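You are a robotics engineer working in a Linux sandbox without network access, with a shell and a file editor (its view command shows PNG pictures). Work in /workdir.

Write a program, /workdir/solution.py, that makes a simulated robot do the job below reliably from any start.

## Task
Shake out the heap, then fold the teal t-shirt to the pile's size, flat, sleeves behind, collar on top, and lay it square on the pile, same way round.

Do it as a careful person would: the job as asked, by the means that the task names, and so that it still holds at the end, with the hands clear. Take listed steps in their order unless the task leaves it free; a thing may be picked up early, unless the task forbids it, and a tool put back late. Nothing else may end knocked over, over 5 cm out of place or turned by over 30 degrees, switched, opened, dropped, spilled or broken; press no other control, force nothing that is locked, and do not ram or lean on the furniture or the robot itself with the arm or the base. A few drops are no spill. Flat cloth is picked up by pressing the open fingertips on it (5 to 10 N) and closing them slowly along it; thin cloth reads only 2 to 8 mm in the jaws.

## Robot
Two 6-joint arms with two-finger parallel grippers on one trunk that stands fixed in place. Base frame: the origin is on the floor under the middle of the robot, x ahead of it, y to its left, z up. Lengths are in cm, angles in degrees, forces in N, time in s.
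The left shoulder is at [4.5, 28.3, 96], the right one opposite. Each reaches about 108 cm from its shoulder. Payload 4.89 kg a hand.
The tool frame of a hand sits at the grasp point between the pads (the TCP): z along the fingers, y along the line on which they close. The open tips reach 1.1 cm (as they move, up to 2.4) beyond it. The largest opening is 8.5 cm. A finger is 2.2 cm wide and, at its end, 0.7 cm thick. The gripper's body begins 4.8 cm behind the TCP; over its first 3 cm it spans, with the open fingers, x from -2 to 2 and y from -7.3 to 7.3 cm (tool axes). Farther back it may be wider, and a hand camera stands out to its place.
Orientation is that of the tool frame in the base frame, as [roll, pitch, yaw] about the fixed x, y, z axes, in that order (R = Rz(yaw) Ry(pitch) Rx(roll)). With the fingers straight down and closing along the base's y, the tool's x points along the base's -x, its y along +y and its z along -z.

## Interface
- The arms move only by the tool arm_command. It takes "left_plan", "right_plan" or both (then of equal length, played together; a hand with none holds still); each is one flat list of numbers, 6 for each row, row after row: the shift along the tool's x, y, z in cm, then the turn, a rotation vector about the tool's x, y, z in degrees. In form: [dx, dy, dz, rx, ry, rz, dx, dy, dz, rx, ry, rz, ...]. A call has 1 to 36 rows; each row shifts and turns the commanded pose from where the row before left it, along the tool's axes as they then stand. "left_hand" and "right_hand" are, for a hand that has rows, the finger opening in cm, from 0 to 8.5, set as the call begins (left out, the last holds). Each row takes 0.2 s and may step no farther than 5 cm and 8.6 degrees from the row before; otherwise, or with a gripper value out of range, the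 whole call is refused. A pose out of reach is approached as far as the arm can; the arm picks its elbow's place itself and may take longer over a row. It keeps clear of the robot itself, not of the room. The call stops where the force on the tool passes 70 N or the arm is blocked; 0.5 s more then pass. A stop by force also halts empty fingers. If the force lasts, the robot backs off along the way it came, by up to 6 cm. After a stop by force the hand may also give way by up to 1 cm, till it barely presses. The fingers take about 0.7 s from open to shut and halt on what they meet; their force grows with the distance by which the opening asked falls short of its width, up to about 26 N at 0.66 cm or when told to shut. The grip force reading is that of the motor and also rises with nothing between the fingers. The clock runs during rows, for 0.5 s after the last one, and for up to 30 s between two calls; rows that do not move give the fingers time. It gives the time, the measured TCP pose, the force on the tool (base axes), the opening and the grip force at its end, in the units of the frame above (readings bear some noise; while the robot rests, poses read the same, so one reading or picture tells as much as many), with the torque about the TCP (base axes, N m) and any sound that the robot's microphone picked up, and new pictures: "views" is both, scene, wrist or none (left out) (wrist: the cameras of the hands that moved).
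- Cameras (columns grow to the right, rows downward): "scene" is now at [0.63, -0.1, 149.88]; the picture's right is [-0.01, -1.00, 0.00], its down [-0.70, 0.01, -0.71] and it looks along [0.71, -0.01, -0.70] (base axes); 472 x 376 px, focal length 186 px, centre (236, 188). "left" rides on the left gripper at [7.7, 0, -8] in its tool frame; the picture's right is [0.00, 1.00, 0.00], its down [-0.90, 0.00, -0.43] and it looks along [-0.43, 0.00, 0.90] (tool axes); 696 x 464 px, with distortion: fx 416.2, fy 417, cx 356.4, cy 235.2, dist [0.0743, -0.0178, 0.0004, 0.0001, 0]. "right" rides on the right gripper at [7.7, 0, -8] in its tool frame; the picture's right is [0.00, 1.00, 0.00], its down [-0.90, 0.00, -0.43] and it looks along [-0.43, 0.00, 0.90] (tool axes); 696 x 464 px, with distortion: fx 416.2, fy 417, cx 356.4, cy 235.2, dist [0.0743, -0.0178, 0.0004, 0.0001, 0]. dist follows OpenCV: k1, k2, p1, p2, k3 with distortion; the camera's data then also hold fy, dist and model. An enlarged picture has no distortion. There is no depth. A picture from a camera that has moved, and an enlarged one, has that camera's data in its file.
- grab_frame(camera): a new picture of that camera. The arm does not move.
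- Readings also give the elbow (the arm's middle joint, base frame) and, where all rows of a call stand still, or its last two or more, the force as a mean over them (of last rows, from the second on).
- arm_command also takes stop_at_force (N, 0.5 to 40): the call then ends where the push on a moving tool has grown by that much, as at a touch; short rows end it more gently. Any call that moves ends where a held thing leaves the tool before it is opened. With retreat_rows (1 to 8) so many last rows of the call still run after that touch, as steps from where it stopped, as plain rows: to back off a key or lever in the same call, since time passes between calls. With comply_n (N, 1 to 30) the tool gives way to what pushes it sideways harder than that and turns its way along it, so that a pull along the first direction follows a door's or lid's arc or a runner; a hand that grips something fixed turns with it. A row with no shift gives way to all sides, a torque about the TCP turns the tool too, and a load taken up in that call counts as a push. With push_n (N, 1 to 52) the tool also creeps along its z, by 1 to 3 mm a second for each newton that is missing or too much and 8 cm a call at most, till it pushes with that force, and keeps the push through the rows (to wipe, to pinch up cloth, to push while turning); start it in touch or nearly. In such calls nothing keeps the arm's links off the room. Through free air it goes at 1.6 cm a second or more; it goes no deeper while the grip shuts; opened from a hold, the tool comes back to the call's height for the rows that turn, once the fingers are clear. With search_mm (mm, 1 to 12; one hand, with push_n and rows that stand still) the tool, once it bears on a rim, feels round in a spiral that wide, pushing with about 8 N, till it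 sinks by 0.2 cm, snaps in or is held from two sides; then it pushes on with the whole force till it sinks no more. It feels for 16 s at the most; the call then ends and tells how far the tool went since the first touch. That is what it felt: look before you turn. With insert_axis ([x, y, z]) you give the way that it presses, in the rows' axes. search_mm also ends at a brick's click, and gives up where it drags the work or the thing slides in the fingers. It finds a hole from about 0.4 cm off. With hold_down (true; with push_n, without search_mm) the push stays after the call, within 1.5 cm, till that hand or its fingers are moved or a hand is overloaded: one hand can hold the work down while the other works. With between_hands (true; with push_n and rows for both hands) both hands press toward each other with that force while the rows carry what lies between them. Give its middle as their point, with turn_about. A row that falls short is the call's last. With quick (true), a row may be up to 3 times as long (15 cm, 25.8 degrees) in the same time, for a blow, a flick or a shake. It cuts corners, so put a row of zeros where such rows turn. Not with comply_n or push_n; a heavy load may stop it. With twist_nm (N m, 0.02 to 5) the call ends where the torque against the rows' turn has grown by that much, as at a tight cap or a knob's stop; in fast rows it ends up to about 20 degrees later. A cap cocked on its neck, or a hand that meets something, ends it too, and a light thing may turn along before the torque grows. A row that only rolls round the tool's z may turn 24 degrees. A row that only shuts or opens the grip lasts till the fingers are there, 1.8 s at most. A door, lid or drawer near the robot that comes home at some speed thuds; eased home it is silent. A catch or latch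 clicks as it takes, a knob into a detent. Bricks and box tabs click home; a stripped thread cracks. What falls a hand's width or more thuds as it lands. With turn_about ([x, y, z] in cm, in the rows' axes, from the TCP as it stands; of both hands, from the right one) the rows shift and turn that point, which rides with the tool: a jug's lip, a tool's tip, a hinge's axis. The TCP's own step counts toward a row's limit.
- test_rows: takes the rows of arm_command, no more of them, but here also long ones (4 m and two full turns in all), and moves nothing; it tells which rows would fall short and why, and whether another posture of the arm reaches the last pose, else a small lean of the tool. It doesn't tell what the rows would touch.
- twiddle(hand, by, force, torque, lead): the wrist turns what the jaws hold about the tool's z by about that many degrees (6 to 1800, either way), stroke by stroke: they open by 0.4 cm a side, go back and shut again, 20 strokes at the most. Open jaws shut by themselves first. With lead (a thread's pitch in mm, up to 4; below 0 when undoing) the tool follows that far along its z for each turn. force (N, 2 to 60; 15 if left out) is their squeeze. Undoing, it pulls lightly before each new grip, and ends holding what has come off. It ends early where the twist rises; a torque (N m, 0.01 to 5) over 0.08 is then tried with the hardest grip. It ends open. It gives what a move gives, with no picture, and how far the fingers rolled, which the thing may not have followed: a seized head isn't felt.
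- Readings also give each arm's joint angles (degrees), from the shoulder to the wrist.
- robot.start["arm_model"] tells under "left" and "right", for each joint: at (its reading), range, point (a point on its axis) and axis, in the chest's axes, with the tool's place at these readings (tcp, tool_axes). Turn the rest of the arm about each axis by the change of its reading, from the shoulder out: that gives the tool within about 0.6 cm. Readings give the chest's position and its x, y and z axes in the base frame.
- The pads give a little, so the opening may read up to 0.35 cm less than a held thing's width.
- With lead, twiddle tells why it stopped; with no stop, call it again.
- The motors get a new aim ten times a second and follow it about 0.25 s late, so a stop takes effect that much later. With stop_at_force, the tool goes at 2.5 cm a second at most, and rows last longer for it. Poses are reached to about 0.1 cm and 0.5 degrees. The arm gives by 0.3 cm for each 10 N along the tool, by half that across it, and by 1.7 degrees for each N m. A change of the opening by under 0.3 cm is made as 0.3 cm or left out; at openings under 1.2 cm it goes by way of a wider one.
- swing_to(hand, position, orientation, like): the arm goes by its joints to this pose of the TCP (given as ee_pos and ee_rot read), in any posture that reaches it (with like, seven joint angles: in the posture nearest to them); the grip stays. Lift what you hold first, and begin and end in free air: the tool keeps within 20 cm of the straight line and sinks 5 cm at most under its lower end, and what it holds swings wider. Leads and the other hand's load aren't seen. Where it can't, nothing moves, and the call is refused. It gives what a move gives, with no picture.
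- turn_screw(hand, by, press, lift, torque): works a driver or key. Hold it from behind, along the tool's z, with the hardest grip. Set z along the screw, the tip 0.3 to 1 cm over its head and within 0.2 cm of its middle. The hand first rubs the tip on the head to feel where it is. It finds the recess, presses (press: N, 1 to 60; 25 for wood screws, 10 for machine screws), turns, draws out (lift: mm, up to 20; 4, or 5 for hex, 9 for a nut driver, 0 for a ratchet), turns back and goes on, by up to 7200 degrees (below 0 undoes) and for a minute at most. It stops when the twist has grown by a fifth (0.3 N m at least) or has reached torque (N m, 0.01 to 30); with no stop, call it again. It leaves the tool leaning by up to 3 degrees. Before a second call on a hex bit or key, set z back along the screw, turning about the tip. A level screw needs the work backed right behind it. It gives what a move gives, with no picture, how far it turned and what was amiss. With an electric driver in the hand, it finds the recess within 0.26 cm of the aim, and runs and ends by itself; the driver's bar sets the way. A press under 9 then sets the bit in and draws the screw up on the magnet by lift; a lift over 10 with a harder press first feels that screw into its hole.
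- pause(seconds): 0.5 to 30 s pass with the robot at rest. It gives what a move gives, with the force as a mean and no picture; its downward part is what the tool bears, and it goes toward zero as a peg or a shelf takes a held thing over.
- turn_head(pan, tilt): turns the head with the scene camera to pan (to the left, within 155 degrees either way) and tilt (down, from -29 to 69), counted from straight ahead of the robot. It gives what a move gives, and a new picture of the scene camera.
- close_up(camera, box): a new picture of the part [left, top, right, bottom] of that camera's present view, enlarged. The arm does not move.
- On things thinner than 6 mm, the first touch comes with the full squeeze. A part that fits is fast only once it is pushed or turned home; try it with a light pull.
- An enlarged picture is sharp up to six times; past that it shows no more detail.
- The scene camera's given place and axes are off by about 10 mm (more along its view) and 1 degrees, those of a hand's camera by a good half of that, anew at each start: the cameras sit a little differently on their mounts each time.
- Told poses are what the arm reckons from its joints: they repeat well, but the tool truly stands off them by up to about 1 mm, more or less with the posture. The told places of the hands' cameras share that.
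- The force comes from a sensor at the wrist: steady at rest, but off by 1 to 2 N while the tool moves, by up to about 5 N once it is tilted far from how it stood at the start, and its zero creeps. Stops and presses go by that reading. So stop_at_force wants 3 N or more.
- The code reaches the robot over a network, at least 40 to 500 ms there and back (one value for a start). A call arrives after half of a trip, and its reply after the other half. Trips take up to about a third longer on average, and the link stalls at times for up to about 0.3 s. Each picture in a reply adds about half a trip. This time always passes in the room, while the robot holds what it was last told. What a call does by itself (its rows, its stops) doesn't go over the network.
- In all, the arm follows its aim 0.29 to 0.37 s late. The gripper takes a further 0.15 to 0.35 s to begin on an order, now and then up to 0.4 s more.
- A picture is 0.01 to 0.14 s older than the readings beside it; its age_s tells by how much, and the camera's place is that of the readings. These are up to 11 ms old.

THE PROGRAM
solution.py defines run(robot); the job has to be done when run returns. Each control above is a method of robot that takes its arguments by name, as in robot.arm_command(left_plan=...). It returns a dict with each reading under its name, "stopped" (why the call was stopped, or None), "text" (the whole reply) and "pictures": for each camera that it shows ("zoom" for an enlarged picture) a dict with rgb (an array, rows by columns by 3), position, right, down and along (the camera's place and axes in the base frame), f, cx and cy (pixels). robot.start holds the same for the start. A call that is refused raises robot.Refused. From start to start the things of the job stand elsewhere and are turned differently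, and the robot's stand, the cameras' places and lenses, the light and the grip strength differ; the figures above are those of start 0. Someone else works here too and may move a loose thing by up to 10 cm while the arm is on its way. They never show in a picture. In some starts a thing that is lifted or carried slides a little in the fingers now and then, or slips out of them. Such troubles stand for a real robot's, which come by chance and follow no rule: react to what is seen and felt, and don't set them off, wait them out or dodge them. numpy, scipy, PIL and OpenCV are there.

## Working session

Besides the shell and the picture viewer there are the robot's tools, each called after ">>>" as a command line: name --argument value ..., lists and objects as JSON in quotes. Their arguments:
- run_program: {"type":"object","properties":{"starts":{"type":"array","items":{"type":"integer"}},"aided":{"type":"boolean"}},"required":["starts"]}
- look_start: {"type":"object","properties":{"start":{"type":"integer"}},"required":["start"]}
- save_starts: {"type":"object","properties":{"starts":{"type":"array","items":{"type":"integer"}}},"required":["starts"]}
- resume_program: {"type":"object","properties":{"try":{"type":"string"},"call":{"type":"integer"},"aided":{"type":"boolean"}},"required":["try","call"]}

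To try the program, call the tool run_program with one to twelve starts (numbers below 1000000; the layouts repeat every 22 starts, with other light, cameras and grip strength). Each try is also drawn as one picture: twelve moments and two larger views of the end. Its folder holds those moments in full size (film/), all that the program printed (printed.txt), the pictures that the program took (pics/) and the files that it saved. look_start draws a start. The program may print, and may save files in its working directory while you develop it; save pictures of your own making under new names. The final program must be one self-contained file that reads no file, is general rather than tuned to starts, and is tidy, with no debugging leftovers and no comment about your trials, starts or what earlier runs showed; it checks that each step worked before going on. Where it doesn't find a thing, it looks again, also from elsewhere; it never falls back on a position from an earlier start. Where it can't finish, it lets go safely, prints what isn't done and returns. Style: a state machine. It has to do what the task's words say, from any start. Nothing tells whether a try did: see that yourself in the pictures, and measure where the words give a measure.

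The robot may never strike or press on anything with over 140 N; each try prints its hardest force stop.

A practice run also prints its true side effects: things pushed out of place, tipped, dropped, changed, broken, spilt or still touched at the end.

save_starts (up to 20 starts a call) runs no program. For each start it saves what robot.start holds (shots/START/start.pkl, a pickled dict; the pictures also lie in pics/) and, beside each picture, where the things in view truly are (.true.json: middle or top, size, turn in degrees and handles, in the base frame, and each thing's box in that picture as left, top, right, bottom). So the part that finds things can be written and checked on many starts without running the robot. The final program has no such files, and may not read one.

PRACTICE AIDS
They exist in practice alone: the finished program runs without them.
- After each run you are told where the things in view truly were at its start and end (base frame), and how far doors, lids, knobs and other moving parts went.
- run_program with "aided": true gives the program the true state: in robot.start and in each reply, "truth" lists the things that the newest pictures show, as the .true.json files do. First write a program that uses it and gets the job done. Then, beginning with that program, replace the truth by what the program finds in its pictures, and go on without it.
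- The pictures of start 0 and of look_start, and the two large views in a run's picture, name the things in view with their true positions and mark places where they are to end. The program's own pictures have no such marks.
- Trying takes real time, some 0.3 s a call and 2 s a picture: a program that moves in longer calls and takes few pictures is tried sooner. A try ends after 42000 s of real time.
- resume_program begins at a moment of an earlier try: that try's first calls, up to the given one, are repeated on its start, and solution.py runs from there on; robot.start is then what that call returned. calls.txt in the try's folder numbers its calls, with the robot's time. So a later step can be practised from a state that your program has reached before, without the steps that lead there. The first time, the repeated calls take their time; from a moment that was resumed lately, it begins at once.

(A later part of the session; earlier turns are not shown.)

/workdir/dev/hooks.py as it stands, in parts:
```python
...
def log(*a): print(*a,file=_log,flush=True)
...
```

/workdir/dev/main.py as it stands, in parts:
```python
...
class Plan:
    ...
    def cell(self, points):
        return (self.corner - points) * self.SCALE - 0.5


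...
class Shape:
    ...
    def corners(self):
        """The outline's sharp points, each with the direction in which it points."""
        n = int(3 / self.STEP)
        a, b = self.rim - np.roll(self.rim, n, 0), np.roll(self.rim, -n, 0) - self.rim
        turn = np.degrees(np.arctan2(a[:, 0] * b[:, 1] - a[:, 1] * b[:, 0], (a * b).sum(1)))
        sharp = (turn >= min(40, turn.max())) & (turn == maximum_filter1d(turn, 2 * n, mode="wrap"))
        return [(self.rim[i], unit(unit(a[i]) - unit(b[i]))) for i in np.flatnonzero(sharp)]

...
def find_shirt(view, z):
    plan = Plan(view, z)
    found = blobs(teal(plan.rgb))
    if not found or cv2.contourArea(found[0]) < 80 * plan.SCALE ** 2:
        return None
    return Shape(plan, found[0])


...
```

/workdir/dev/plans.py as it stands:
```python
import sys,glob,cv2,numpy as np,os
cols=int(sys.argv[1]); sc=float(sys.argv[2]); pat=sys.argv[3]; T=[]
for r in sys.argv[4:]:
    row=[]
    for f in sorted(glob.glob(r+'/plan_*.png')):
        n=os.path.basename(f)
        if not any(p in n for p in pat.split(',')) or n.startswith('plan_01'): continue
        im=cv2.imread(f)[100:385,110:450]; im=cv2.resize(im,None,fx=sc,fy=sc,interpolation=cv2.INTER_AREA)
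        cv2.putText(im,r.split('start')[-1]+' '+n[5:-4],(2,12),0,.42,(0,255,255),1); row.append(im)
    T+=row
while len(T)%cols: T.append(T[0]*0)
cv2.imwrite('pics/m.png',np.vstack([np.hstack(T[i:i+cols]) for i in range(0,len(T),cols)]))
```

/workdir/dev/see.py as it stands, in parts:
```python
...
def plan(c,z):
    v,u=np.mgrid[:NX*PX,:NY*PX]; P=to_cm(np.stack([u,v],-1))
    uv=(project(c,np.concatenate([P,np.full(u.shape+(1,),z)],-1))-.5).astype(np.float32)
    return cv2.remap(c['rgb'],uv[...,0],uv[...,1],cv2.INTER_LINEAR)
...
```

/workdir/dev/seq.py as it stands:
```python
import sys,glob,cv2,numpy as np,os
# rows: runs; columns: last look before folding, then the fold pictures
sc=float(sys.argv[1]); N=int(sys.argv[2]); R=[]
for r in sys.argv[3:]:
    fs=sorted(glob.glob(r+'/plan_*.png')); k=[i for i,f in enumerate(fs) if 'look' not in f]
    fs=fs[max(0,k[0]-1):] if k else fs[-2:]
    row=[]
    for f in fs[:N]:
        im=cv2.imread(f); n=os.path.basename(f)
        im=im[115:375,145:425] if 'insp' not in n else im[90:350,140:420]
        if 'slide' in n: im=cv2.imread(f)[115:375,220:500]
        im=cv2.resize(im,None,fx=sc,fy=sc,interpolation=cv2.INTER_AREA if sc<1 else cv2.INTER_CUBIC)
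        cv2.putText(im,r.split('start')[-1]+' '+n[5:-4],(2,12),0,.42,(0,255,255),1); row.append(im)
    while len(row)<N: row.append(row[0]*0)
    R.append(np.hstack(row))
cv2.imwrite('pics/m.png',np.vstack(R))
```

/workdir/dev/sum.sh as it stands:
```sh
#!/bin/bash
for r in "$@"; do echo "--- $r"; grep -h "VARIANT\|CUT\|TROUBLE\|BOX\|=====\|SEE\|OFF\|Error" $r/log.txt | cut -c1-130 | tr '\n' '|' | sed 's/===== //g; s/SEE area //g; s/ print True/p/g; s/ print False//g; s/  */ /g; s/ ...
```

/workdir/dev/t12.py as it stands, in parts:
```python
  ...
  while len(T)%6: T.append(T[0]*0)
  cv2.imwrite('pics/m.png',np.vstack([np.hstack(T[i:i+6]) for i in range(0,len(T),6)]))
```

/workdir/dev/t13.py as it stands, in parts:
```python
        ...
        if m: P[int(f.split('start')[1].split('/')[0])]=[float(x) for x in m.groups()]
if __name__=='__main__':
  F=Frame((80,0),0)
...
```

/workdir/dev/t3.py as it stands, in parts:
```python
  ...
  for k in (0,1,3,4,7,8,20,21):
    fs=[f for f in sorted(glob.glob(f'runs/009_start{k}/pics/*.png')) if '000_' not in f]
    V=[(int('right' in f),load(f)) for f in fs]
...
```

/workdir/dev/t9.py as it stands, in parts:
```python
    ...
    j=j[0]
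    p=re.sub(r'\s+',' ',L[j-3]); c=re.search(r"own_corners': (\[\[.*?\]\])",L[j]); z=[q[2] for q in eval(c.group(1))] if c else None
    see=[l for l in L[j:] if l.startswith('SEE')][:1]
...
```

```bash
cd /workdir; cat > dev/t14.py <<'EOF'
import sys,glob,json,re,cv2,numpy as np
sys.path.insert(0,'dev'); from main import *
def load(f):
    j=json.load(open(f[:-4]+'.json')); v={k:(np.array(x) if isinstance(x,list) else x) for k,x in j.items()}
    v['rgb']=cv2.imread(f)[...,::-1].copy(); return v
if __name__=='__main__':
  T=[]
  for r in sys.argv[1:]:
    fs=sorted(glob.glob(r+'/pics/*.png'))
    k=[i for i,f in enumerate(fs) if f.endswith('scene.png') and not f.endswith('000_scene.png')]
    if not k: continue
    f=fs[k[0]+1]; v=load(f); S=find_shirt(v,73.4)
    im=S.plan.rgb[...,::-1].copy()
    L=open(r+'/log.txt').read().split('\n'); j=[k for k in range(len(L)) if "'scene'" in L[k]][0]
    c=eval(re.search(r"own_corners': (\[\[.*?\]\])",L[j+2]).group(1))
    for n,p in zip('ABCD',c):
        q=tuple(np.int32(S.plan.cell(np.array(p[:2]))[::-1])); cv2.circle(im,q,2,(0,0,255),-1); cv2.putText(im,n+'%.0f'%(p[2]-73),(q[0]+3,q[1]),0,.35,(0,0,255),1)
    for p,_ in S.corners(): cv2.circle(im,tuple(np.int32(S.plan.cell(p)[::-1])),2,(255,255,255),-1)
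    g=[l for l in L[j+2:j+9] if re.search(r' w0\.\d',l)][0]; p=np.array(g[g.find(':[')+2:].split()[:2],float)
    cv2.circle(im,tuple(np.int32(S.plan.cell(p)[::-1])),4,(0,255,255),1)
    im=cv2.getRectSubPix(im,(200,170),tuple(map(float,S.plan.cell(np.array([76,-3]))[::-1]))); im=cv2.resize(im,None,fx=1.8,fy=1.8,interpolation=cv2.INTER_CUBIC)
    cv2.putText(im,r[5:],(2,12),0,.42,(0,255,255),1); T.append(im)
  while len(T)%4: T.append(T[0]*0)
  cv2.imwrite('pics/m.png',np.vstack([np.hstack(T[i:i+4]) for i in range(0,len(T),4)]))
EOF
cat runs/021_start35/pics/036_left.json; sed -n 30,48p runs/021_start35/log.txt | cut -c1-260; python3 dev/t14.py runs/021_start*
```

```text
{"position": [56.36, 11.11, 113.0], "right": [0.004, 1.0, -0.0018], "down": [0.9027, -0.0028, 0.4304], "along": [0.4304, -0.0034, -0.9027], "f": 416.2, "cx": 356.4, "cy": 235.2, "fy": 417.0, "dist": [0.0743, -0.0178, 0.0004, 0.0001, 0], "model": "radial", "age_s": 0.034}[25] t=51.5 real=88 r:[ 81.1   2.8 129.5  73.4  31.5  12.9] w0.34 f[0.6, 0.4, -2.2] 
[26] t=54.9 real=49 r:[ 81.2   2.8 129.5  73.4  31.5  12.9] w0.34 f[0.7, 1.3, -1.3] 
[27] grab_frame {'camera': 'scene'} {'own_corners': [[74.9, 5.7, 83.6], [83.0, 2.6, 99.2], [81.2, 1.8, 128.3], [85.1, 3.8, 85.4]], 'neck': [77.0, 1.2, 107.8], 'lies_open': 0.1, 'top_z': 130.6}
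[28] t=58.7 real=46 l:[ 64.   11.  102.8  -0.2   0.    0.1] w8.51 f[-0.7, 0.1, 0.3] r:[ 63.9 -20.9 103.8  73.5   0.2   0. ] w0.34 f[0.5, -0.3, 0.2] 
[29] grab_frame {'camera': 'left'} {'own_corners': [[72.2, 3.9, 73.2], [71.4, -13.8, 75.6], [63.5, -22.2, 103.0], [80.7, -1.8, 73.1]], 'neck': [64.9, -18.3, 80.6], 'lies_open': 0.22, 'top_z': 105.0}
[30] t=61.4 real=35 l:[82.1 -3.6 89.  18.2  0.1  0.3] w2.96 f[-0.4, -0.2, -0.2] 
[31] t=63.2 real=29 l:[81.9 -3.7 73.6 18.2 -0.  -0.2] w2.96 f[-0.4, -0.2, 0.2] 
[32] t=64.6 real=23 l:[81.9 -3.7 73.2 18.2 -0.  -0.2] w3.0 f[-0.8, 0.0, 4.8] 
[33] t=67.3 real=63 l:[82.  -3.7 73.3 18.2  0.1 -0.1] w0.42 f[0.5, 0.8, 7.1] 
[34] t=71.0 real=80 l:[ 78.1  23.9 114.4  18.2   0.   -0.1] w0.42 f[-0.1, -0.4, -0.4] r:[ 78.1 -17.9 114.8  73.5  -0.2  -0.1] w0.34 f[0.1, -0.2, -1.1] 
[35] t=72.2 real=23 l:[ 78.   25.1 114.9  18.2   0.   -0.1] w0.42 f[-0.5, -0.8, -0.5] r:[ 78.  -19.2 114.9  73.5  -0.3  -0. ] w0.34 f[-0.2, 0.2, -0.3] 
[36] t=73.6 real=28 l:[ 78.1  26.4 114.9  18.3   0.   -0.1] w0.42 f[0.0, -2.2, -0.6] r:[ 78.1 -20.4 115.   73.5   0.2   0. ] w0.34 f[0.2, 2.1, -0.5] 
[37] t=76.2 real=51 l:[ 78.   26.4 114.9  18.3   0.1  -0.2] w0.42 f[-0.5, -2.1, -0.8] r:[ 78.  -20.4 114.9  73.5   0.3   0. ] w0.34 f[-0.7, 2.0, -1.1] 
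[38] t=81.4 real=102 l:[61.9 26.2 74.5 18.1 -0.2  0.2] w0.42 f[0.0, -1.7, 0.4] r:[ 62.1 -19.8  74.5  73.5   0.1   0.4] w0.34 f[0.6, 1.3, 0.6] 
[39] t=83.2 real=30 l:[61.8 26.2 74.5 18.1 -0.3  0.1] w3.53 f[0.0, -0.2, 0.3] r:[ 62.1 -19.9  74.4  73.5   0.    0.1] w3.5 f[0.6, -0.1, 0.0] 
[40] t=84.7 real=18 l:[61.9 26.1 86.5 18.1 -0.2  0.2] w3.53 f[-0.3, 0.1, 0.4] r:[ 62.1 -19.9  86.4  73.5   0.1   0.1] w3.5 f[0.2, -0.5, -0.4] 
===== look
[41] t=87.9 real=2 l:[ 71.6  10.7 128.  187.7  24.5   3.3] w8.51 f[1.0, 0.4, 0.1] r:[ 75.7 -29.  127.9 156.7  22.8  -9.9] w8.51 f[0.1, 0.2, -0.2] 
[42] grab_frame {'camera': 'left'} {'own_corners': [[86.2, 22.2, 73.6], [87.0, -8.9, 73.8], [62.6, -18.6, 73.7], [60.8, 28.0, 73.2]], 'neck': [70.6, 4.8, 73.6], 'lies_open': 0.66, 'top_z': 75.7}
```

View /workdir/pics/m.png

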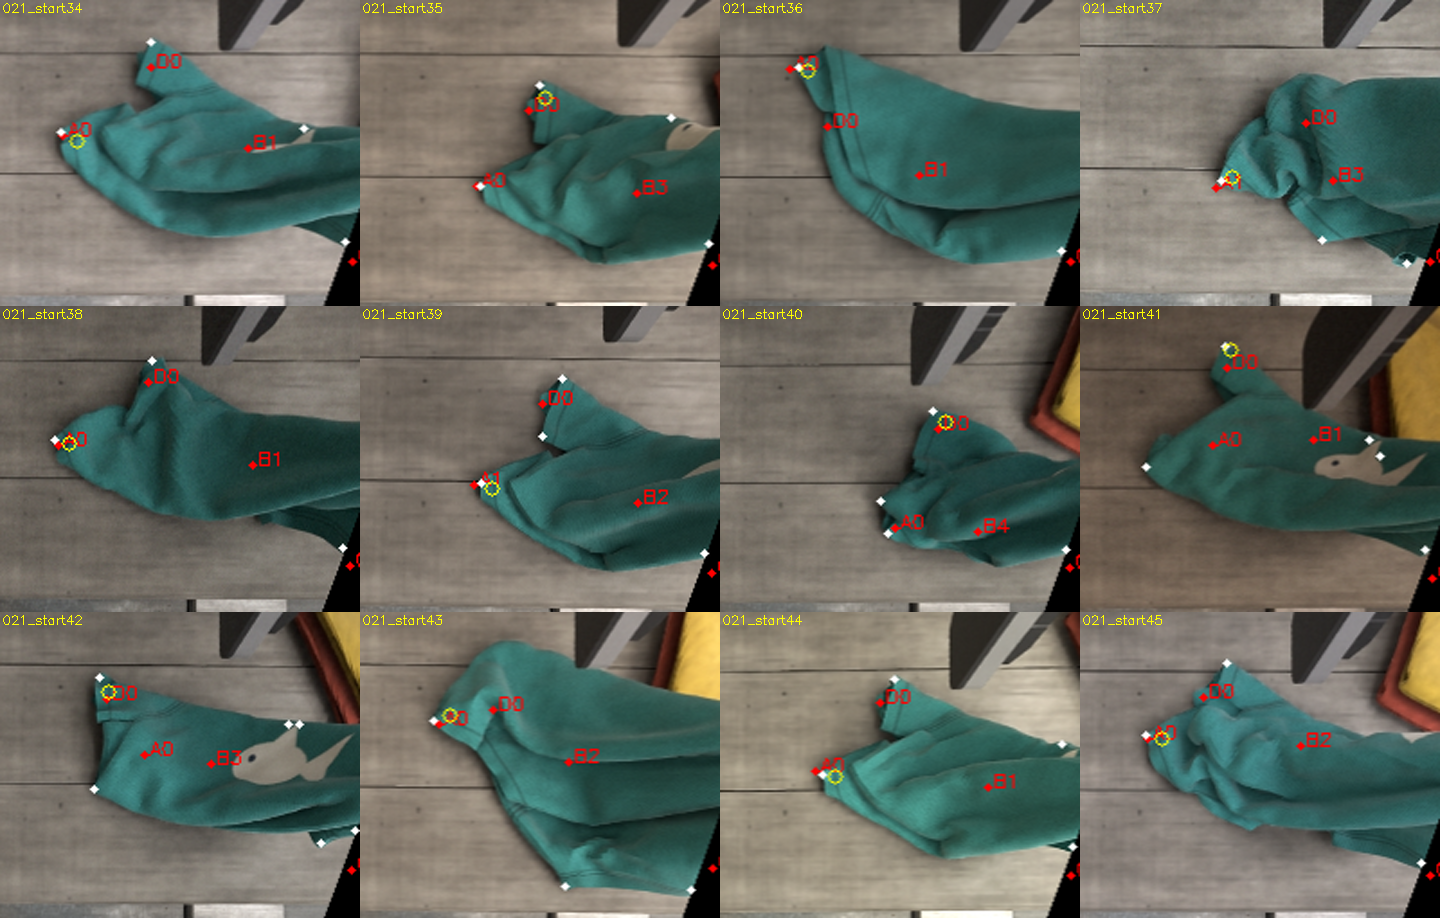

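```bash
cd /workdir; ls runs/019_start22/pics | head -3; ls runs/017_start0/pics | head -3; python3 dev/t14.py runs/019_start* 2>&1 | tail -3
```

```text
000_left.json
000_left.png
000_right.json
000_left.json
000_left.png
000_right.json
```

View /workdir/pics/m.png

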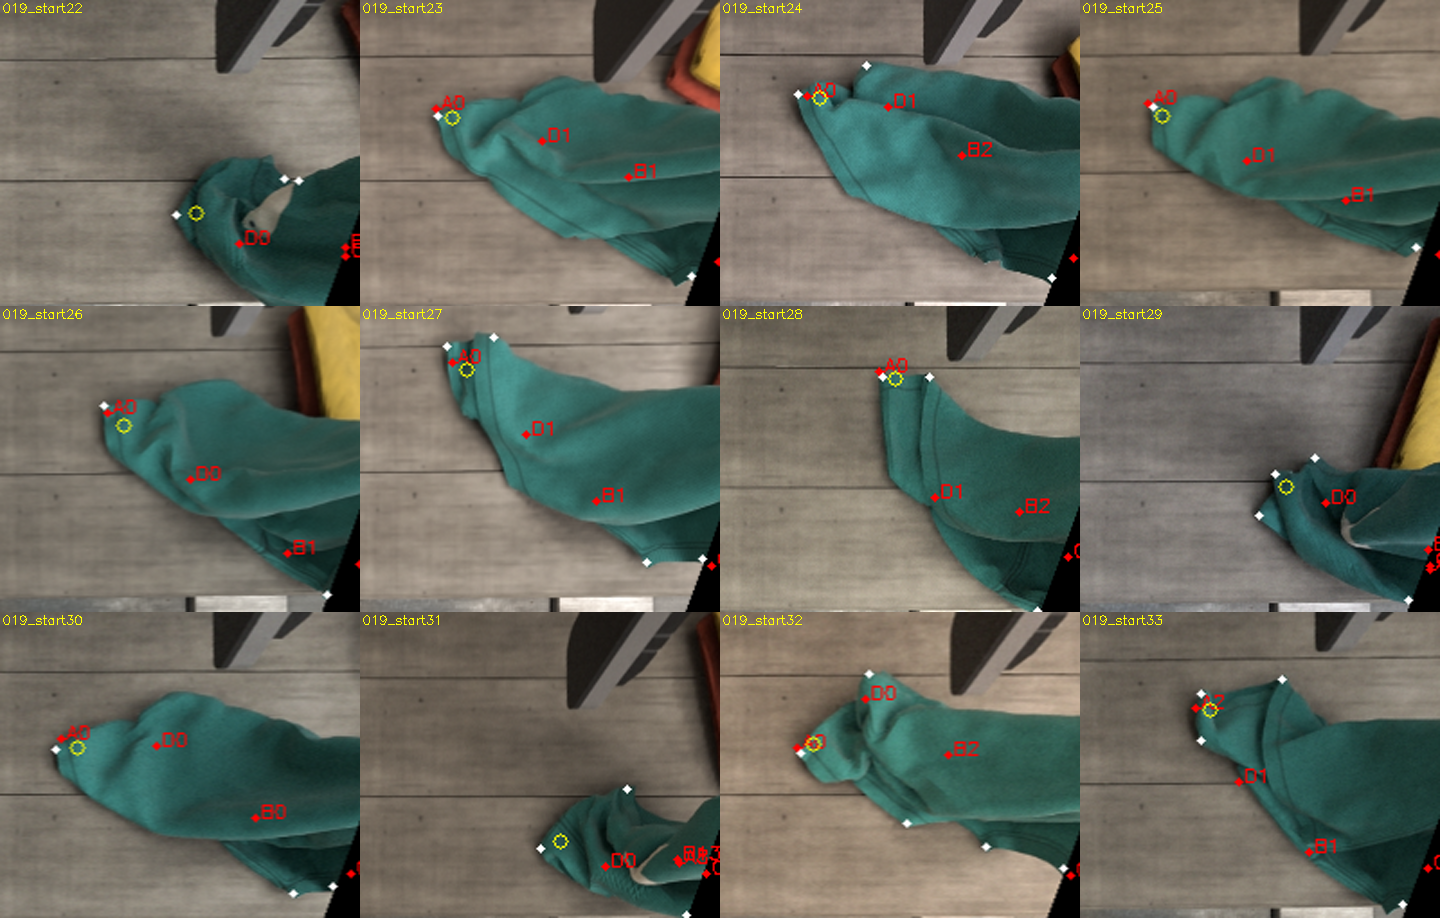

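```bash
cd /workdir; python3 dev/plans.py 4 1.05 look runs/021_start35 runs/021_start40 runs/021_start41 runs/021_start42; for s in 35 40 41 42; do echo == $s; grep -h "FIT\|SEE\|=====" runs/021_start$s/log.txt | tr '\n' '|' | sed 's/===== //g'; echo; grep -h "grab_frame" runs/021_start$s/log.txt | tail -n +10 | cut -c1-200; done
```

```text
== 35
survey|look|SEE area 300 print True|shake_out|look|SEE area 996 print False|FIT 125 1.03 [43.7  5.3] -178.3|FIT 72 0.88 [86.  -3.9] -25.2|FIT 73 0.88 [85.4 17.1] 28.2|shake_out|look|SEE area 767 print True|FIT 125 1.59 [57.9 26.9] 117.4|FIT 72 0.61 [86.   8.4] 36.8|FIT 73 0.55 [75.6 17. ] 62.8|shake_out|look|SEE area 1024 print False|FIT 125 0.99 [71.2 31.2] 94.2|FIT 72 0.87 [87.2 -6. ] -26.2|FIT 73 0.86 [86.3 15.2] 31.0|shake_out|look|SEE area 1061 print False|FIT 125 0.89 [71.8 31.2] 93.7|FIT 72 0.87 [88.2 -5.8] -24.3|FIT 73 0.9 [87.1 15.1] 30.2|
[27] grab_frame {'camera': 'scene'} {'own_corners': [[74.9, 5.7, 83.6], [83.0, 2.6, 99.2], [81.2, 1.8, 128.3], [85.1, 3.8, 85.4]], 'neck': [77.0, 1.2, 107.8], 'lies_open': 0.1, 'top_z': 130.6}
[29] grab_frame {'camera': 'left'} {'own_corners': [[72.2, 3.9, 73.2], [71.4, -13.8, 75.6], [63.5, -22.2, 103.0], [80.7, -1.8, 73.1]], 'neck': [64.9, -18.3, 80.6], 'lies_open': 0.22, 'top_z': 105.0}
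[42] grab_frame {'camera': 'left'} {'own_corners': [[86.2, 22.2, 73.6], [87.0, -8.9, 73.8], [62.6, -18.6, 73.7], [60.8, 28.0, 73.2]], 'neck': [70.6, 4.8, 73.6], 'lies_open': 0.66, 'top_z': 75.7}
[50] grab_frame {'camera': 'scene'} {'own_corners': [[72.2, 5.6, 100.7], [87.0, 0.0, 84.1], [73.8, -0.9, 85.0], [80.8, 3.8, 128.4]], 'neck': [84.2, -5.9, 107.7], 'lies_open': 0.13, 'top_z': 131.3}
[52] grab_frame {'camera': 'right'} {'own_corners': [[65.3, 32.3, 73.1], [82.7, 9.4, 74.0], [66.1, 10.9, 74.2], [63.6, 36.1, 100.2]], 'neck': [69.6, 19.1, 83.4], 'lies_open': 0.26, 'top_z': 103.1}
[66] grab_frame {'camera': 'left'} {'own_corners': [[79.8, 2.2, 74.2], [63.2, -22.0, 74.7], [91.3, -4.3, 73.8], [62.8, 25.2, 75.2]], 'neck': [74.9, 16.1, 73.2], 'lies_open': 0.53, 'top_z': 76.4}
[74] grab_frame {'camera': 'scene'} {'own_corners': [[79.5, -3.4, 81.1], [80.4, -0.8, 95.7], [82.9, 2.6, 130.4], [79.1, 7.3, 83.1]], 'neck': [84.9, 3.0, 106.2], 'lies_open': 0.11, 'top_z': 131.0}
[76] grab_frame {'camera': 'left'} {'own_corners': [[79.4, -6.2, 73.2], [68.6, -14.6, 74.3], [65.9, -21.1, 105.3], [71.9, 1.6, 73.1]], 'neck': [67.9, -19.0, 82.7], 'lies_open': 0.22, 'top_z': 106.5}
[88] grab_frame {'camera': 'left'} {'own_corners': [[87.9, 20.7, 73.5], [89.8, -10.9, 74.2], [62.0, -21.2, 74.5], [61.7, 25.9, 73.7]], 'neck': [70.1, 2.4, 73.6], 'lies_open': 0.71, 'top_z': 76.0}
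[96] grab_frame {'camera': 'scene'} {'own_corners': [[71.7, 2.0, 101.5], [86.8, 2.7, 84.2], [77.4, -5.6, 86.8], [80.7, 3.8, 130.0]], 'neck': [86.7, -4.2, 110.1], 'lies_open': 0.13, 'top_z': 131.9}
[98] grab_frame {'camera': 'right'} {'own_corners': [[64.1, 28.7, 73.2], [84.9, 14.5, 73.2], [73.3, 3.5, 74.2], [64.3, 35.8, 98.4]], 'neck': [74.0, 26.7, 79.6], 'lies_open': 0.31, 'top_z': 100.2}
[113] grab_frame {'camera': 'left'} {'own_corners': [[88.1, 20.9, 73.3], [90.0, -10.3, 74.3], [61.8, -22.1, 74.6], [61.6, 26.4, 74.0]], 'neck': [68.8, 2.4, 73.6], 'lies_open': 0.73, 'top_z': 75.4}
== 40
survey|look|SEE area 304 print False|shake_out|look|SEE area 1036 print False|FIT 125 1.04 [71.7 32.7] 95.6|FIT 72 0.88 [88.5 -4.5] -25.3|FIT 73 0.89 [87.7 16.8] 29.6|shake_out|look|SEE area 1021 print False|FIT 125 1.03 [72.  29.8] 96.3|FIT 72 0.86 [89.3 -7. ] -25.1|FIT 73 0.92 [88.5 14. ] 29.0|shake_out|look|SEE area 762 print False|FIT 125 1.55 [ 57.4 -22. ] -114.1|FIT 72 0.3 [ 77.  -12.2] -49.8|FIT 73 0.53 [85.5  0.4] -18.1|shake_out|look|SEE area 920 print False|FIT 125 1.48 [104.2  -2. ] -2.2|FIT 72 0.34 [ 81.7 -12.6] -46.8|FIT 73 0.68 [87.5 -4.8] -26.4|
[27] grab_frame {'camera': 'scene'} {'own_corners': [[74.7, 5.6, 83.2], [80.1, 6.1, 98.4], [81.1, 2.2, 128.4], [85.3, 3.0, 84.5]], 'neck': [79.2, 0.5, 107.1], 'lies_open': 0.11, 'top_z': 130.5}
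[29] grab_frame {'camera': 'left'} {'own_corners': [[68.3, -2.5, 73.2], [67.9, -11.7, 77.1], [63.9, -22.0, 106.5], [79.2, -7.4, 73.1]], 'neck': [64.5, -20.4, 82.9], 'lies_open': 0.19, 'top_z': 108.3}
[41] grab_frame {'camera': 'left'} {'own_corners': [[88.8, 21.6, 73.9], [89.8, -9.3, 73.7], [63.6, -18.9, 73.8], [62.1, 27.5, 73.4]], 'neck': [70.4, 5.1, 73.6], 'lies_open': 0.71, 'top_z': 76.0}
[49] grab_frame {'camera': 'scene'} {'own_corners': [[87.4, 3.5, 87.0], [81.3, -2.6, 103.1], [82.5, 0.2, 126.4], [80.5, 9.1, 90.1]], 'neck': [88.7, 2.0, 112.0], 'lies_open': 0.1, 'top_z': 131.2}
[51] grab_frame {'camera': 'left'} {'own_corners': [[86.6, -1.4, 73.2], [72.0, -11.2, 73.2], [64.0, -24.0, 93.9], [78.6, 5.3, 73.4]], 'neck': [74.1, -16.9, 79.2], 'lies_open': 0.29, 'top_z': 98.3}
[66] grab_frame {'camera': 'left'} {'own_corners': [[89.4, 19.6, 73.5], [90.6, -11.9, 73.9], [64.7, -21.6, 74.0], [64.0, 25.9, 73.4]], 'neck': [71.3, 3.0, 73.6], 'lies_open': 0.71, 'top_z': 76.0}
[74] grab_frame {'camera': 'scene'} {'own_corners': [[85.6, 8.2, 81.4], [82.7, -2.0, 95.5], [79.7, -1.3, 127.8], [80.2, 8.2, 88.5]], 'neck': [85.4, 6.7, 112.5], 'lies_open': 0.1, 'top_z': 130.9}
[76] grab_frame {'camera': 'left'} {'own_corners': [[85.2, 6.4, 73.2], [72.3, -11.8, 73.2], [62.8, -25.3, 99.8], [75.3, 4.4, 73.6]], 'neck': [71.3, -15.4, 84.0], 'lies_open': 0.31, 'top_z': 101.6}
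[92] grab_frame {'camera': 'left'} {'own_corners': [[60.9, 29.4, 74.3], [81.6, 7.4, 74.7], [64.4, -22.3, 73.1], [87.4, 12.1, 73.4]], 'neck': [76.0, -11.5, 73.2], 'lies_open': 0.54, 'top_z': 75.7}
[100] grab_frame {'camera': 'scene'} {'own_corners': [[77.3, 0.3, 96.1], [78.4, 7.9, 81.5], [79.4, -7.8, 84.0], [82.1, 3.9, 130.4]], 'neck': [83.9, 1.2, 105.6], 'lies_open': 0.13, 'top_z': 131.4}
[102] grab_frame {'camera': 'left'} {'own_corners': [[60.6, -17.8, 75.2], [70.2, -0.6, 73.3], [71.9, -21.3, 73.1], [65.8, -20.0, 107.1]], 'neck': [66.4, -21.8, 84.4], 'lies_open': 0.22, 'top_z': 108.5
[114] grab_frame {'camera': 'left'} {'own_corners': [[80.1, 4.9, 73.9], [64.1, 26.6, 73.2], [91.6, 11.8, 73.5], [64.3, -18.6, 74.9]], 'neck': [80.8, -11.8, 73.4], 'lies_open': 0.64, 'top_z': 75.9}
== 41
survey|look|SEE area 296 print True|shake_out|look|SEE area 969 print False|FIT 125 1.0 [43.2  9.1] -176.3|FIT 72 0.94 [85.6  1.1] -23.7|FIT 73 0.89 [84.2 22.5] 31.5|shake_out|look|SEE area 494 print False|shake_out|look|SEE area 939 print False|FIT 125 1.04 [42.7 10.7] -178.7|FIT 72 0.82 [84.6  1.1] -26.9|FIT 73 0.95 [84.1 22.5] 29.0|shake_out|look|SEE area 598 print False|
[27] grab_frame {'camera': 'scene'} {'own_corners': [[79.4, 5.8, 83.5], [85.3, 3.0, 99.0], [80.1, 2.0, 129.0], [86.2, 0.8, 84.8]], 'neck': [75.7, 3.9, 107.3], 'lies_open': 0.1, 'top_z': 131.0}
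[29] grab_frame {'camera': 'left'} {'own_corners': [[77.4, 2.2, 73.1], [78.1, -9.1, 73.6], [62.6, -22.2, 98.2], [86.1, 0.5, 73.1]], 'neck': [67.5, -14.7, 74.9], 'lies_open': 0.27, 'top_z': 99.3}
[44] grab_frame {'camera': 'left'} {'own_corners': [[85.0, 25.7, 73.3], [87.3, -3.5, 74.0], [59.9, -15.1, 73.4], [61.6, 28.9, 74.1]], 'neck': [70.6, 8.1, 73.6], 'lies_open': 0.68, 'top_z': 75.4}
[52] grab_frame {'camera': 'scene'} {'own_corners': [[87.1, 7.6, 87.4], [85.3, -0.7, 103.5], [81.4, 0.1, 126.3], [79.0, 8.3, 90.6]], 'neck': [89.4, 4.2, 113.6], 'lies_open': 0.1, 'top_z': 132.0}
[54] grab_frame {'camera': 'left'} {'own_corners': [[85.6, 5.1, 73.2], [74.6, -9.1, 73.1], [62.1, -24.3, 91.3], [75.3, 7.3, 73.4]], 'neck': [74.6, -15.9, 78.1], 'lies_open': 0.31, 'top_z': 95.5}
[71] grab_frame {'camera': 'left'} {'own_corners': [[61.0, 32.3, 75.0], [77.8, 9.8, 76.9], [64.3, -16.1, 73.4], [77.7, 13.2, 73.1]], 'neck': [59.7, 6.3, 73.2], 'lies_open': 0.38, 'top_z': 77.8}
[79] grab_frame {'camera': 'scene'} {'own_corners': [[80.6, 0.9, 104.7], [80.0, 5.1, 88.9], [79.5, -4.4, 88.7], [83.3, 2.6, 125.4]], 'neck': [77.5, 3.8, 107.9], 'lies_open': 0.11, 'top_z': 131.7}
[81] grab_frame {'camera': 'right'} {'own_corners': [[71.8, 20.3, 74.4], [76.7, 10.4, 73.1], [81.0, 3.9, 73.1], [64.3, 36.1, 85.4]], 'neck': [65.3, 18.9, 73.6], 'lies_open': 0.32, 'top_z': 91.7}
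[97] grab_frame {'camera': 'left'} {'own_corners': [[85.7, 27.7, 73.2], [86.2, -3.3, 73.3], [58.8, -14.5, 71.5], [65.9, 31.0, 73.8]], 'neck': [71.0, 6.8, 73.6], 'lies_open': 0.65, 'top_z': 75.7}
[105] grab_frame {'camera': 'scene'} {'own_corners': [[88.2, 6.4, 86.7], [76.6, -0.1, 104.5], [81.0, -1.5, 126.4], [80.3, 7.6, 90.8]], 'neck': [87.7, 5.0, 115.1], 'lies_open': 0.09, 'top_z': 131.3}
[107] grab_frame {'camera': 'left'} {'own_corners': [[89.0, 4.5, 73.2], [74.2, -9.0, 73.2], [62.6, -26.4, 90.7], [77.3, 6.7, 73.7]], 'neck': [73.5, -15.8, 79.0], 'lies_open': 0.33, 'top_z': 94.0}
[124] grab_frame {'camera': 'left'} {'own_corners': [[59.0, 31.8, 74.1], [78.2, 9.3, 75.2], [60.5, -19.7, 73.4], [85.3, 10.4, 73.5]], 'neck': [61.6, 1.6, 73.1], 'lies_open': 0.45, 'top_z': 76.3}
== 42
survey|look|SEE area 305 print True|shake_out|look|SEE area 1035 print False|FIT 125 1.06 [45.4 10. ] -179.3|FIT 72 0.96 [87.5  0.1] -25.9|FIT 73 0.84 [87.1 21.2] 28.2|shake_out|look|SEE area 1096 print False|FIT 125 0.91 [ 77.6 -16.6] -89.1|FIT 72 0.84 [91.7  0.7] -25.0|FIT 73 0.91 [91.2 21.5] 28.0|shake_out|look|SEE area 1121 print False|FIT 125 1.07 [48.   6.8] -173.6|FIT 72 0.85 [90.4  1.3] -22.2|FIT 73 0.84 [63.  22.5] 126.7|shake_out|look|SEE area 915 print False|FIT 125 1.47 [ 63.  -17.2] -107.3|FIT 72 0.27 [81.5 -5.4] -42.9|FIT 73 0.71 [86.2  1.6] -28.0|
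[27] grab_frame {'camera': 'scene'} {'own_corners': [[78.1, 2.4, 83.6], [83.3, 8.5, 99.0], [81.1, 1.9, 128.4], [84.8, 7.3, 84.5]], 'neck': [79.6, -0.2, 106.6], 'lies_open': 0.09, 'top_z': 130.7}
[29] grab_frame {'camera': 'left'} {'own_corners': [[77.1, 0.9, 73.1], [76.1, -6.5, 75.9], [64.2, -22.2, 98.2], [83.3, 5.1, 73.1]], 'neck': [69.3, -14.2, 75.6], 'lies_open': 0.23, 'top_z': 100.3}
[44] grab_frame {'camera': 'left'} {'own_corners': [[87.7, 25.1, 73.2], [88.5, -5.1, 73.7], [63.3, -14.3, 73.8], [62.9, 32.4, 73.3]], 'neck': [71.7, 9.4, 73.6], 'lies_open': 0.69, 'top_z': 75.4}
[52] grab_frame {'camera': 'scene'} {'own_corners': [[82.7, 7.1, 82.4], [85.4, 0.2, 97.9], [80.8, 1.7, 130.2], [80.6, 8.3, 85.2]], 'neck': [89.1, 8.0, 109.5], 'lies_open': 0.09, 'top_z': 130.7}
[54] grab_frame {'camera': 'left'} {'own_corners': [[81.5, 6.8, 73.2], [75.7, -9.3, 73.2], [64.6, -21.7, 98.6], [78.8, 7.4, 73.8]], 'neck': [75.7, -14.5, 78.9], 'lies_open': 0.28, 'top_z': 98.7}
[69] grab_frame {'camera': 'left'} {'own_corners': [[91.7, 26.9, 73.2], [92.9, -3.4, 73.8], [62.3, -15.1, 74.6], [64.6, 30.3, 74.3]], 'neck': [72.3, 8.6, 73.6], 'lies_open': 0.73, 'top_z': 75.8}
[77] grab_frame {'camera': 'scene'} {'own_corners': [[83.0, 1.1, 81.6], [77.1, 4.2, 97.2], [80.3, 2.2, 129.5], [80.7, 10.5, 86.1]], 'neck': [88.4, 5.2, 109.3], 'lies_open': 0.1, 'top_z': 130.8}
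[79] grab_frame {'camera': 'left'} {'own_corners': [[81.8, -1.3, 73.2], [74.0, -9.3, 73.1], [64.0, -22.3, 97.7], [78.0, 9.8, 73.8]], 'neck': [77.1, -11.7, 80.5], 'lies_open': 0.3, 'top_z': 98.2}
[95] grab_frame {'camera': 'left'} {'own_corners': [[89.0, 27.9, 73.2], [92.1, -2.6, 73.2], [62.0, -16.4, 74.3], [60.2, 29.2, 74.6]], 'neck': [68.4, 8.0, 73.6], 'lies_open': 0.76, 'top_z': 75.4}
[103] grab_frame {'camera': 'scene'} {'own_corners': [[89.9, 10.1, 83.3], [77.1, 0.4, 98.2], [80.1, 2.0, 130.1], [76.4, 5.8, 86.0]], 'neck': [84.5, 8.8, 109.3], 'lies_open': 0.1, 'top_z': 131.8}
[105] grab_frame {'camera': 'left'} {'own_corners': [[86.1, 8.2, 73.7], [72.1, -14.6, 73.1], [64.0, -21.8, 102.2], [70.8, 4.6, 74.7]], 'neck': [68.2, -8.6, 82.6], 'lies_open': 0.26, 'top_z': 103.3}
[121] grab_frame {'camera': 'left'} {'own_corners': [[62.2, 35.1, 74.8], [80.2, 12.0, 74.7], [61.6, -17.5, 73.8], [89.7, 19.1, 73.3]], 'neck': [80.0, -5.1, 73.2], 'lies_open': 0.62, 'top_z': 75.8}
```

View /workdir/pics/m.png

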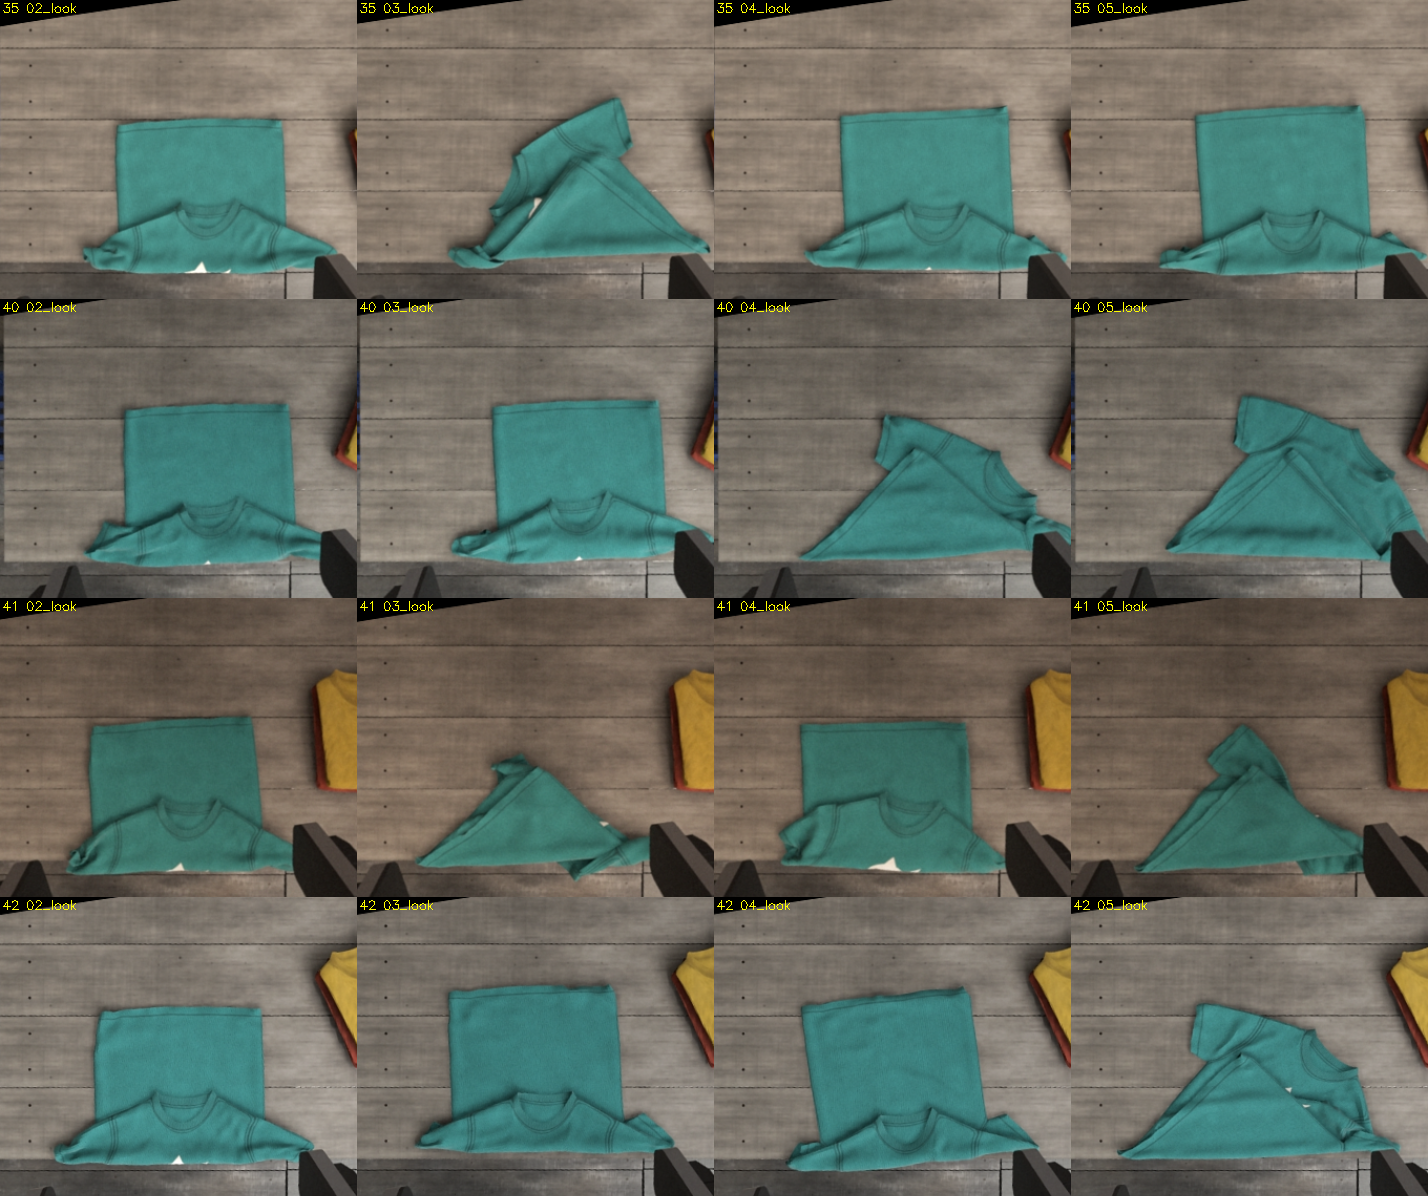

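```bash
cd /workdir; dev/sum.sh runs/021_start3[46789] runs/021_start4[345]; python3 dev/seq.py 0.95 5 runs/021_start3[4678] runs/021_start43
```

```text
--- runs/021_start34
look|302p|shake_out|look|1018p|lay_by_shoulders|look|1361p|fold_left_side|1058p|BOX [103.6 12.3] -2.2 [-43.8 -21.9] [-0.4 9.3]|fold_right_side|763p|BOX [81.3 12.7] -3.0 [-21.6 -9.5] [21.6 9.5]|draw_pile_near|fold_in_half|762p|BOX [81.3 12.7] -3.0 [-21.6 -9.5] [21.6 9.5]|inspect|OFF [0.5 0.3] 3.0|BOX [ 79.7 -33.8] -6.0 [-11.5 -9.9] [11.5 9.9]|
--- runs/021_start36
look|305p|shake_out|look|1077p|lay_by_shoulders|look|1410p|fold_left_side|1092p|BOX [104. 13.2] -0.8 [-43.5 -22.3] [-0.1 9.6]|fold_right_side|771p|BOX [81.8 13.4] -1.0 [-21.7 -9.5] [21.7 9.5]|draw_pile_near|fold_in_half|772p|BOX [81.8 13.3] -1.0 [-21.7 -9.6] [21.7 9.6]|inspect|OFF [ 0.6 -0.1] 2.0|BOX [ 81.1 -35.2] -2.2 [-11.4 -10.6] [11.4 10.6]|look|441p|shake_out|look|803|CUT|
--- runs/021_start37
look|306p|shake_out|look|1023p|lay_by_shoulders|look|1368p|fold_left_side|1077p|BOX [104.7 12.5] -4.3 [-44. -22.1] [-0.1 9.5]|fold_right_side|775p|BOX [82.6 13.8] -4.0 [-21.8 -9.5] [21.8 9.5]|draw_pile_near|fold_in_half|775p|BOX [82.5 13.9] -4.0 [-21.7 -9.6] [21.7 9.6]|inspect|OFF [ 0.4 -0. ] 0.5|BOX [ 76.9 -43. ] 13.3 [-11.4 -10.3] [11.4 10.3]|put_pile_back|inspect|OFF [-0.9 -0.1] 1.0|BOX [ 82.2 -41.8] 13.8 [-11.5 -10.3] [11.5 10.3]|
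--- runs/021_start38
look|306p|shake_out|look|1027p|lay_by_shoulders|look|1411p|fold_left_side|1099p|BOX [103.7 13.3] -1.1 [-43.8 -22.8] [-0.2 9.8]|fold_right_side|797p|BOX [81.4 12.8] -2.5 [-21.7 -10.5] [21.7 10.5]|draw_pile_near|fold_in_half|797p|BOX [81.4 12.9] -2.5 [-21.6 -10.4] [21.6 10.4]|inspect|OFF [ 0.3 -0. ] -1.0|BOX [ 76.7 -37.5] -13.2 [-11.2 -10.9] [11.2 10.9]|look|444p|shake_out|look|677|CUT|
--- runs/021_start39
look|304p|shake_out|look|1020p|lay_by_shoulders|look|1391p|fold_left_side|1067p|BOX [103.9 13.8] -1.1 [-44.2 -22.6] [-0.4 9.2]|fold_right_side|757p|BOX [81.6 13.9] -0.5 [-21.5 -9.4] [21.5 9.4]|draw_pile_near|fold_in_half|756p|BOX [81.6 14. ] -0.5 [-21.5 -9.4] [21.5 9.4]|inspect|OFF [ 0.3 -0.2] 2.0|BOX [ 75.1 -39. ] -12.1 [-11.2 -10.4] [11.2 10.4]|put_pile_back|inspect|OFF [-0.7 -0.1] 3.5|BOX [ 78.2 -39.6] -10.6 [-11.2 -10.4] [11.2 10.4]|
--- runs/021_start43
look|300p|shake_out|look|1041p|lay_by_shoulders|look|1358p|fold_left_side|1078p|BOX [103.8 13.5] 0.5 [-43.5 -22.5] [-0.1 9.7]|fold_right_side|757p|BOX [81.8 12.6] -1.0 [-21.6 -10. ] [21.6 10. ]|draw_pile_near|fold_in_half|756p|BOX [81.8 12.5] -1.0 [-21.6 -9.9] [21.6 9.9]|inspect|OFF [0.5 0.2] -1.0|BOX [ 87.1 -24.6] -11.8 [-11.4 -9.9] [11.4 9.9]|put_pile_back|inspect|OFF [-0.8 0.2] -1.0|BOX [ 88.3 -24.9] -11.8 [-11.4 -9.9] [11.4 9.9]|
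--- runs/021_start44
look|305p|shake_out|look|1016p|lay_by_shoulders|look|1408p|fold_left_side|1098p|BOX [103.7 12.8] -1.2 [-43.9 -22.4] [-0.2 9.9]|fold_right_side|782p|BOX [81.6 13.3] -2.0 [-21.8 -9.8] [21.8 9.8]|draw_pile_near|fold_in_half|782p|BOX [81.6 13.3] -2.0 [-21.8 -9.8] [21.8 9.8]|inspect|OFF [ 0.5 -0.4] 0.0|BOX [ 88.4 -32.9] 24.8 [-11.4 -10. ] [11.4 10. ]|
--- runs/021_start45
look|304p|shake_out|look|956p|lay_by_shoulders|look|1363p|fold_left_side|1065p|BOX [103.6 12.2] -2.3 [-44. -21.8] [-0.5 9.1]|fold_right_side|762p|BOX [81.1 12.6] -2.0 [-21.5 -9.5] [21.5 9.5]|draw_pile_near|fold_in_half|761p|BOX [81.1 12.6] -2.0 [-21.5 -9.5] [21.5 9.5]|inspect|OFF [ 0.8 -0.3] -1.5|BOX [ 84.1 -27.4] -15.9 [-11.4 -10. ] [11.4 10. ]|put_pile_back|inspect|OFF [-0.4 0. ] 0.0|BOX [ 89.7 -28.5] -14.4 [-11.5 -10. ] [11.5 10. ]|
```

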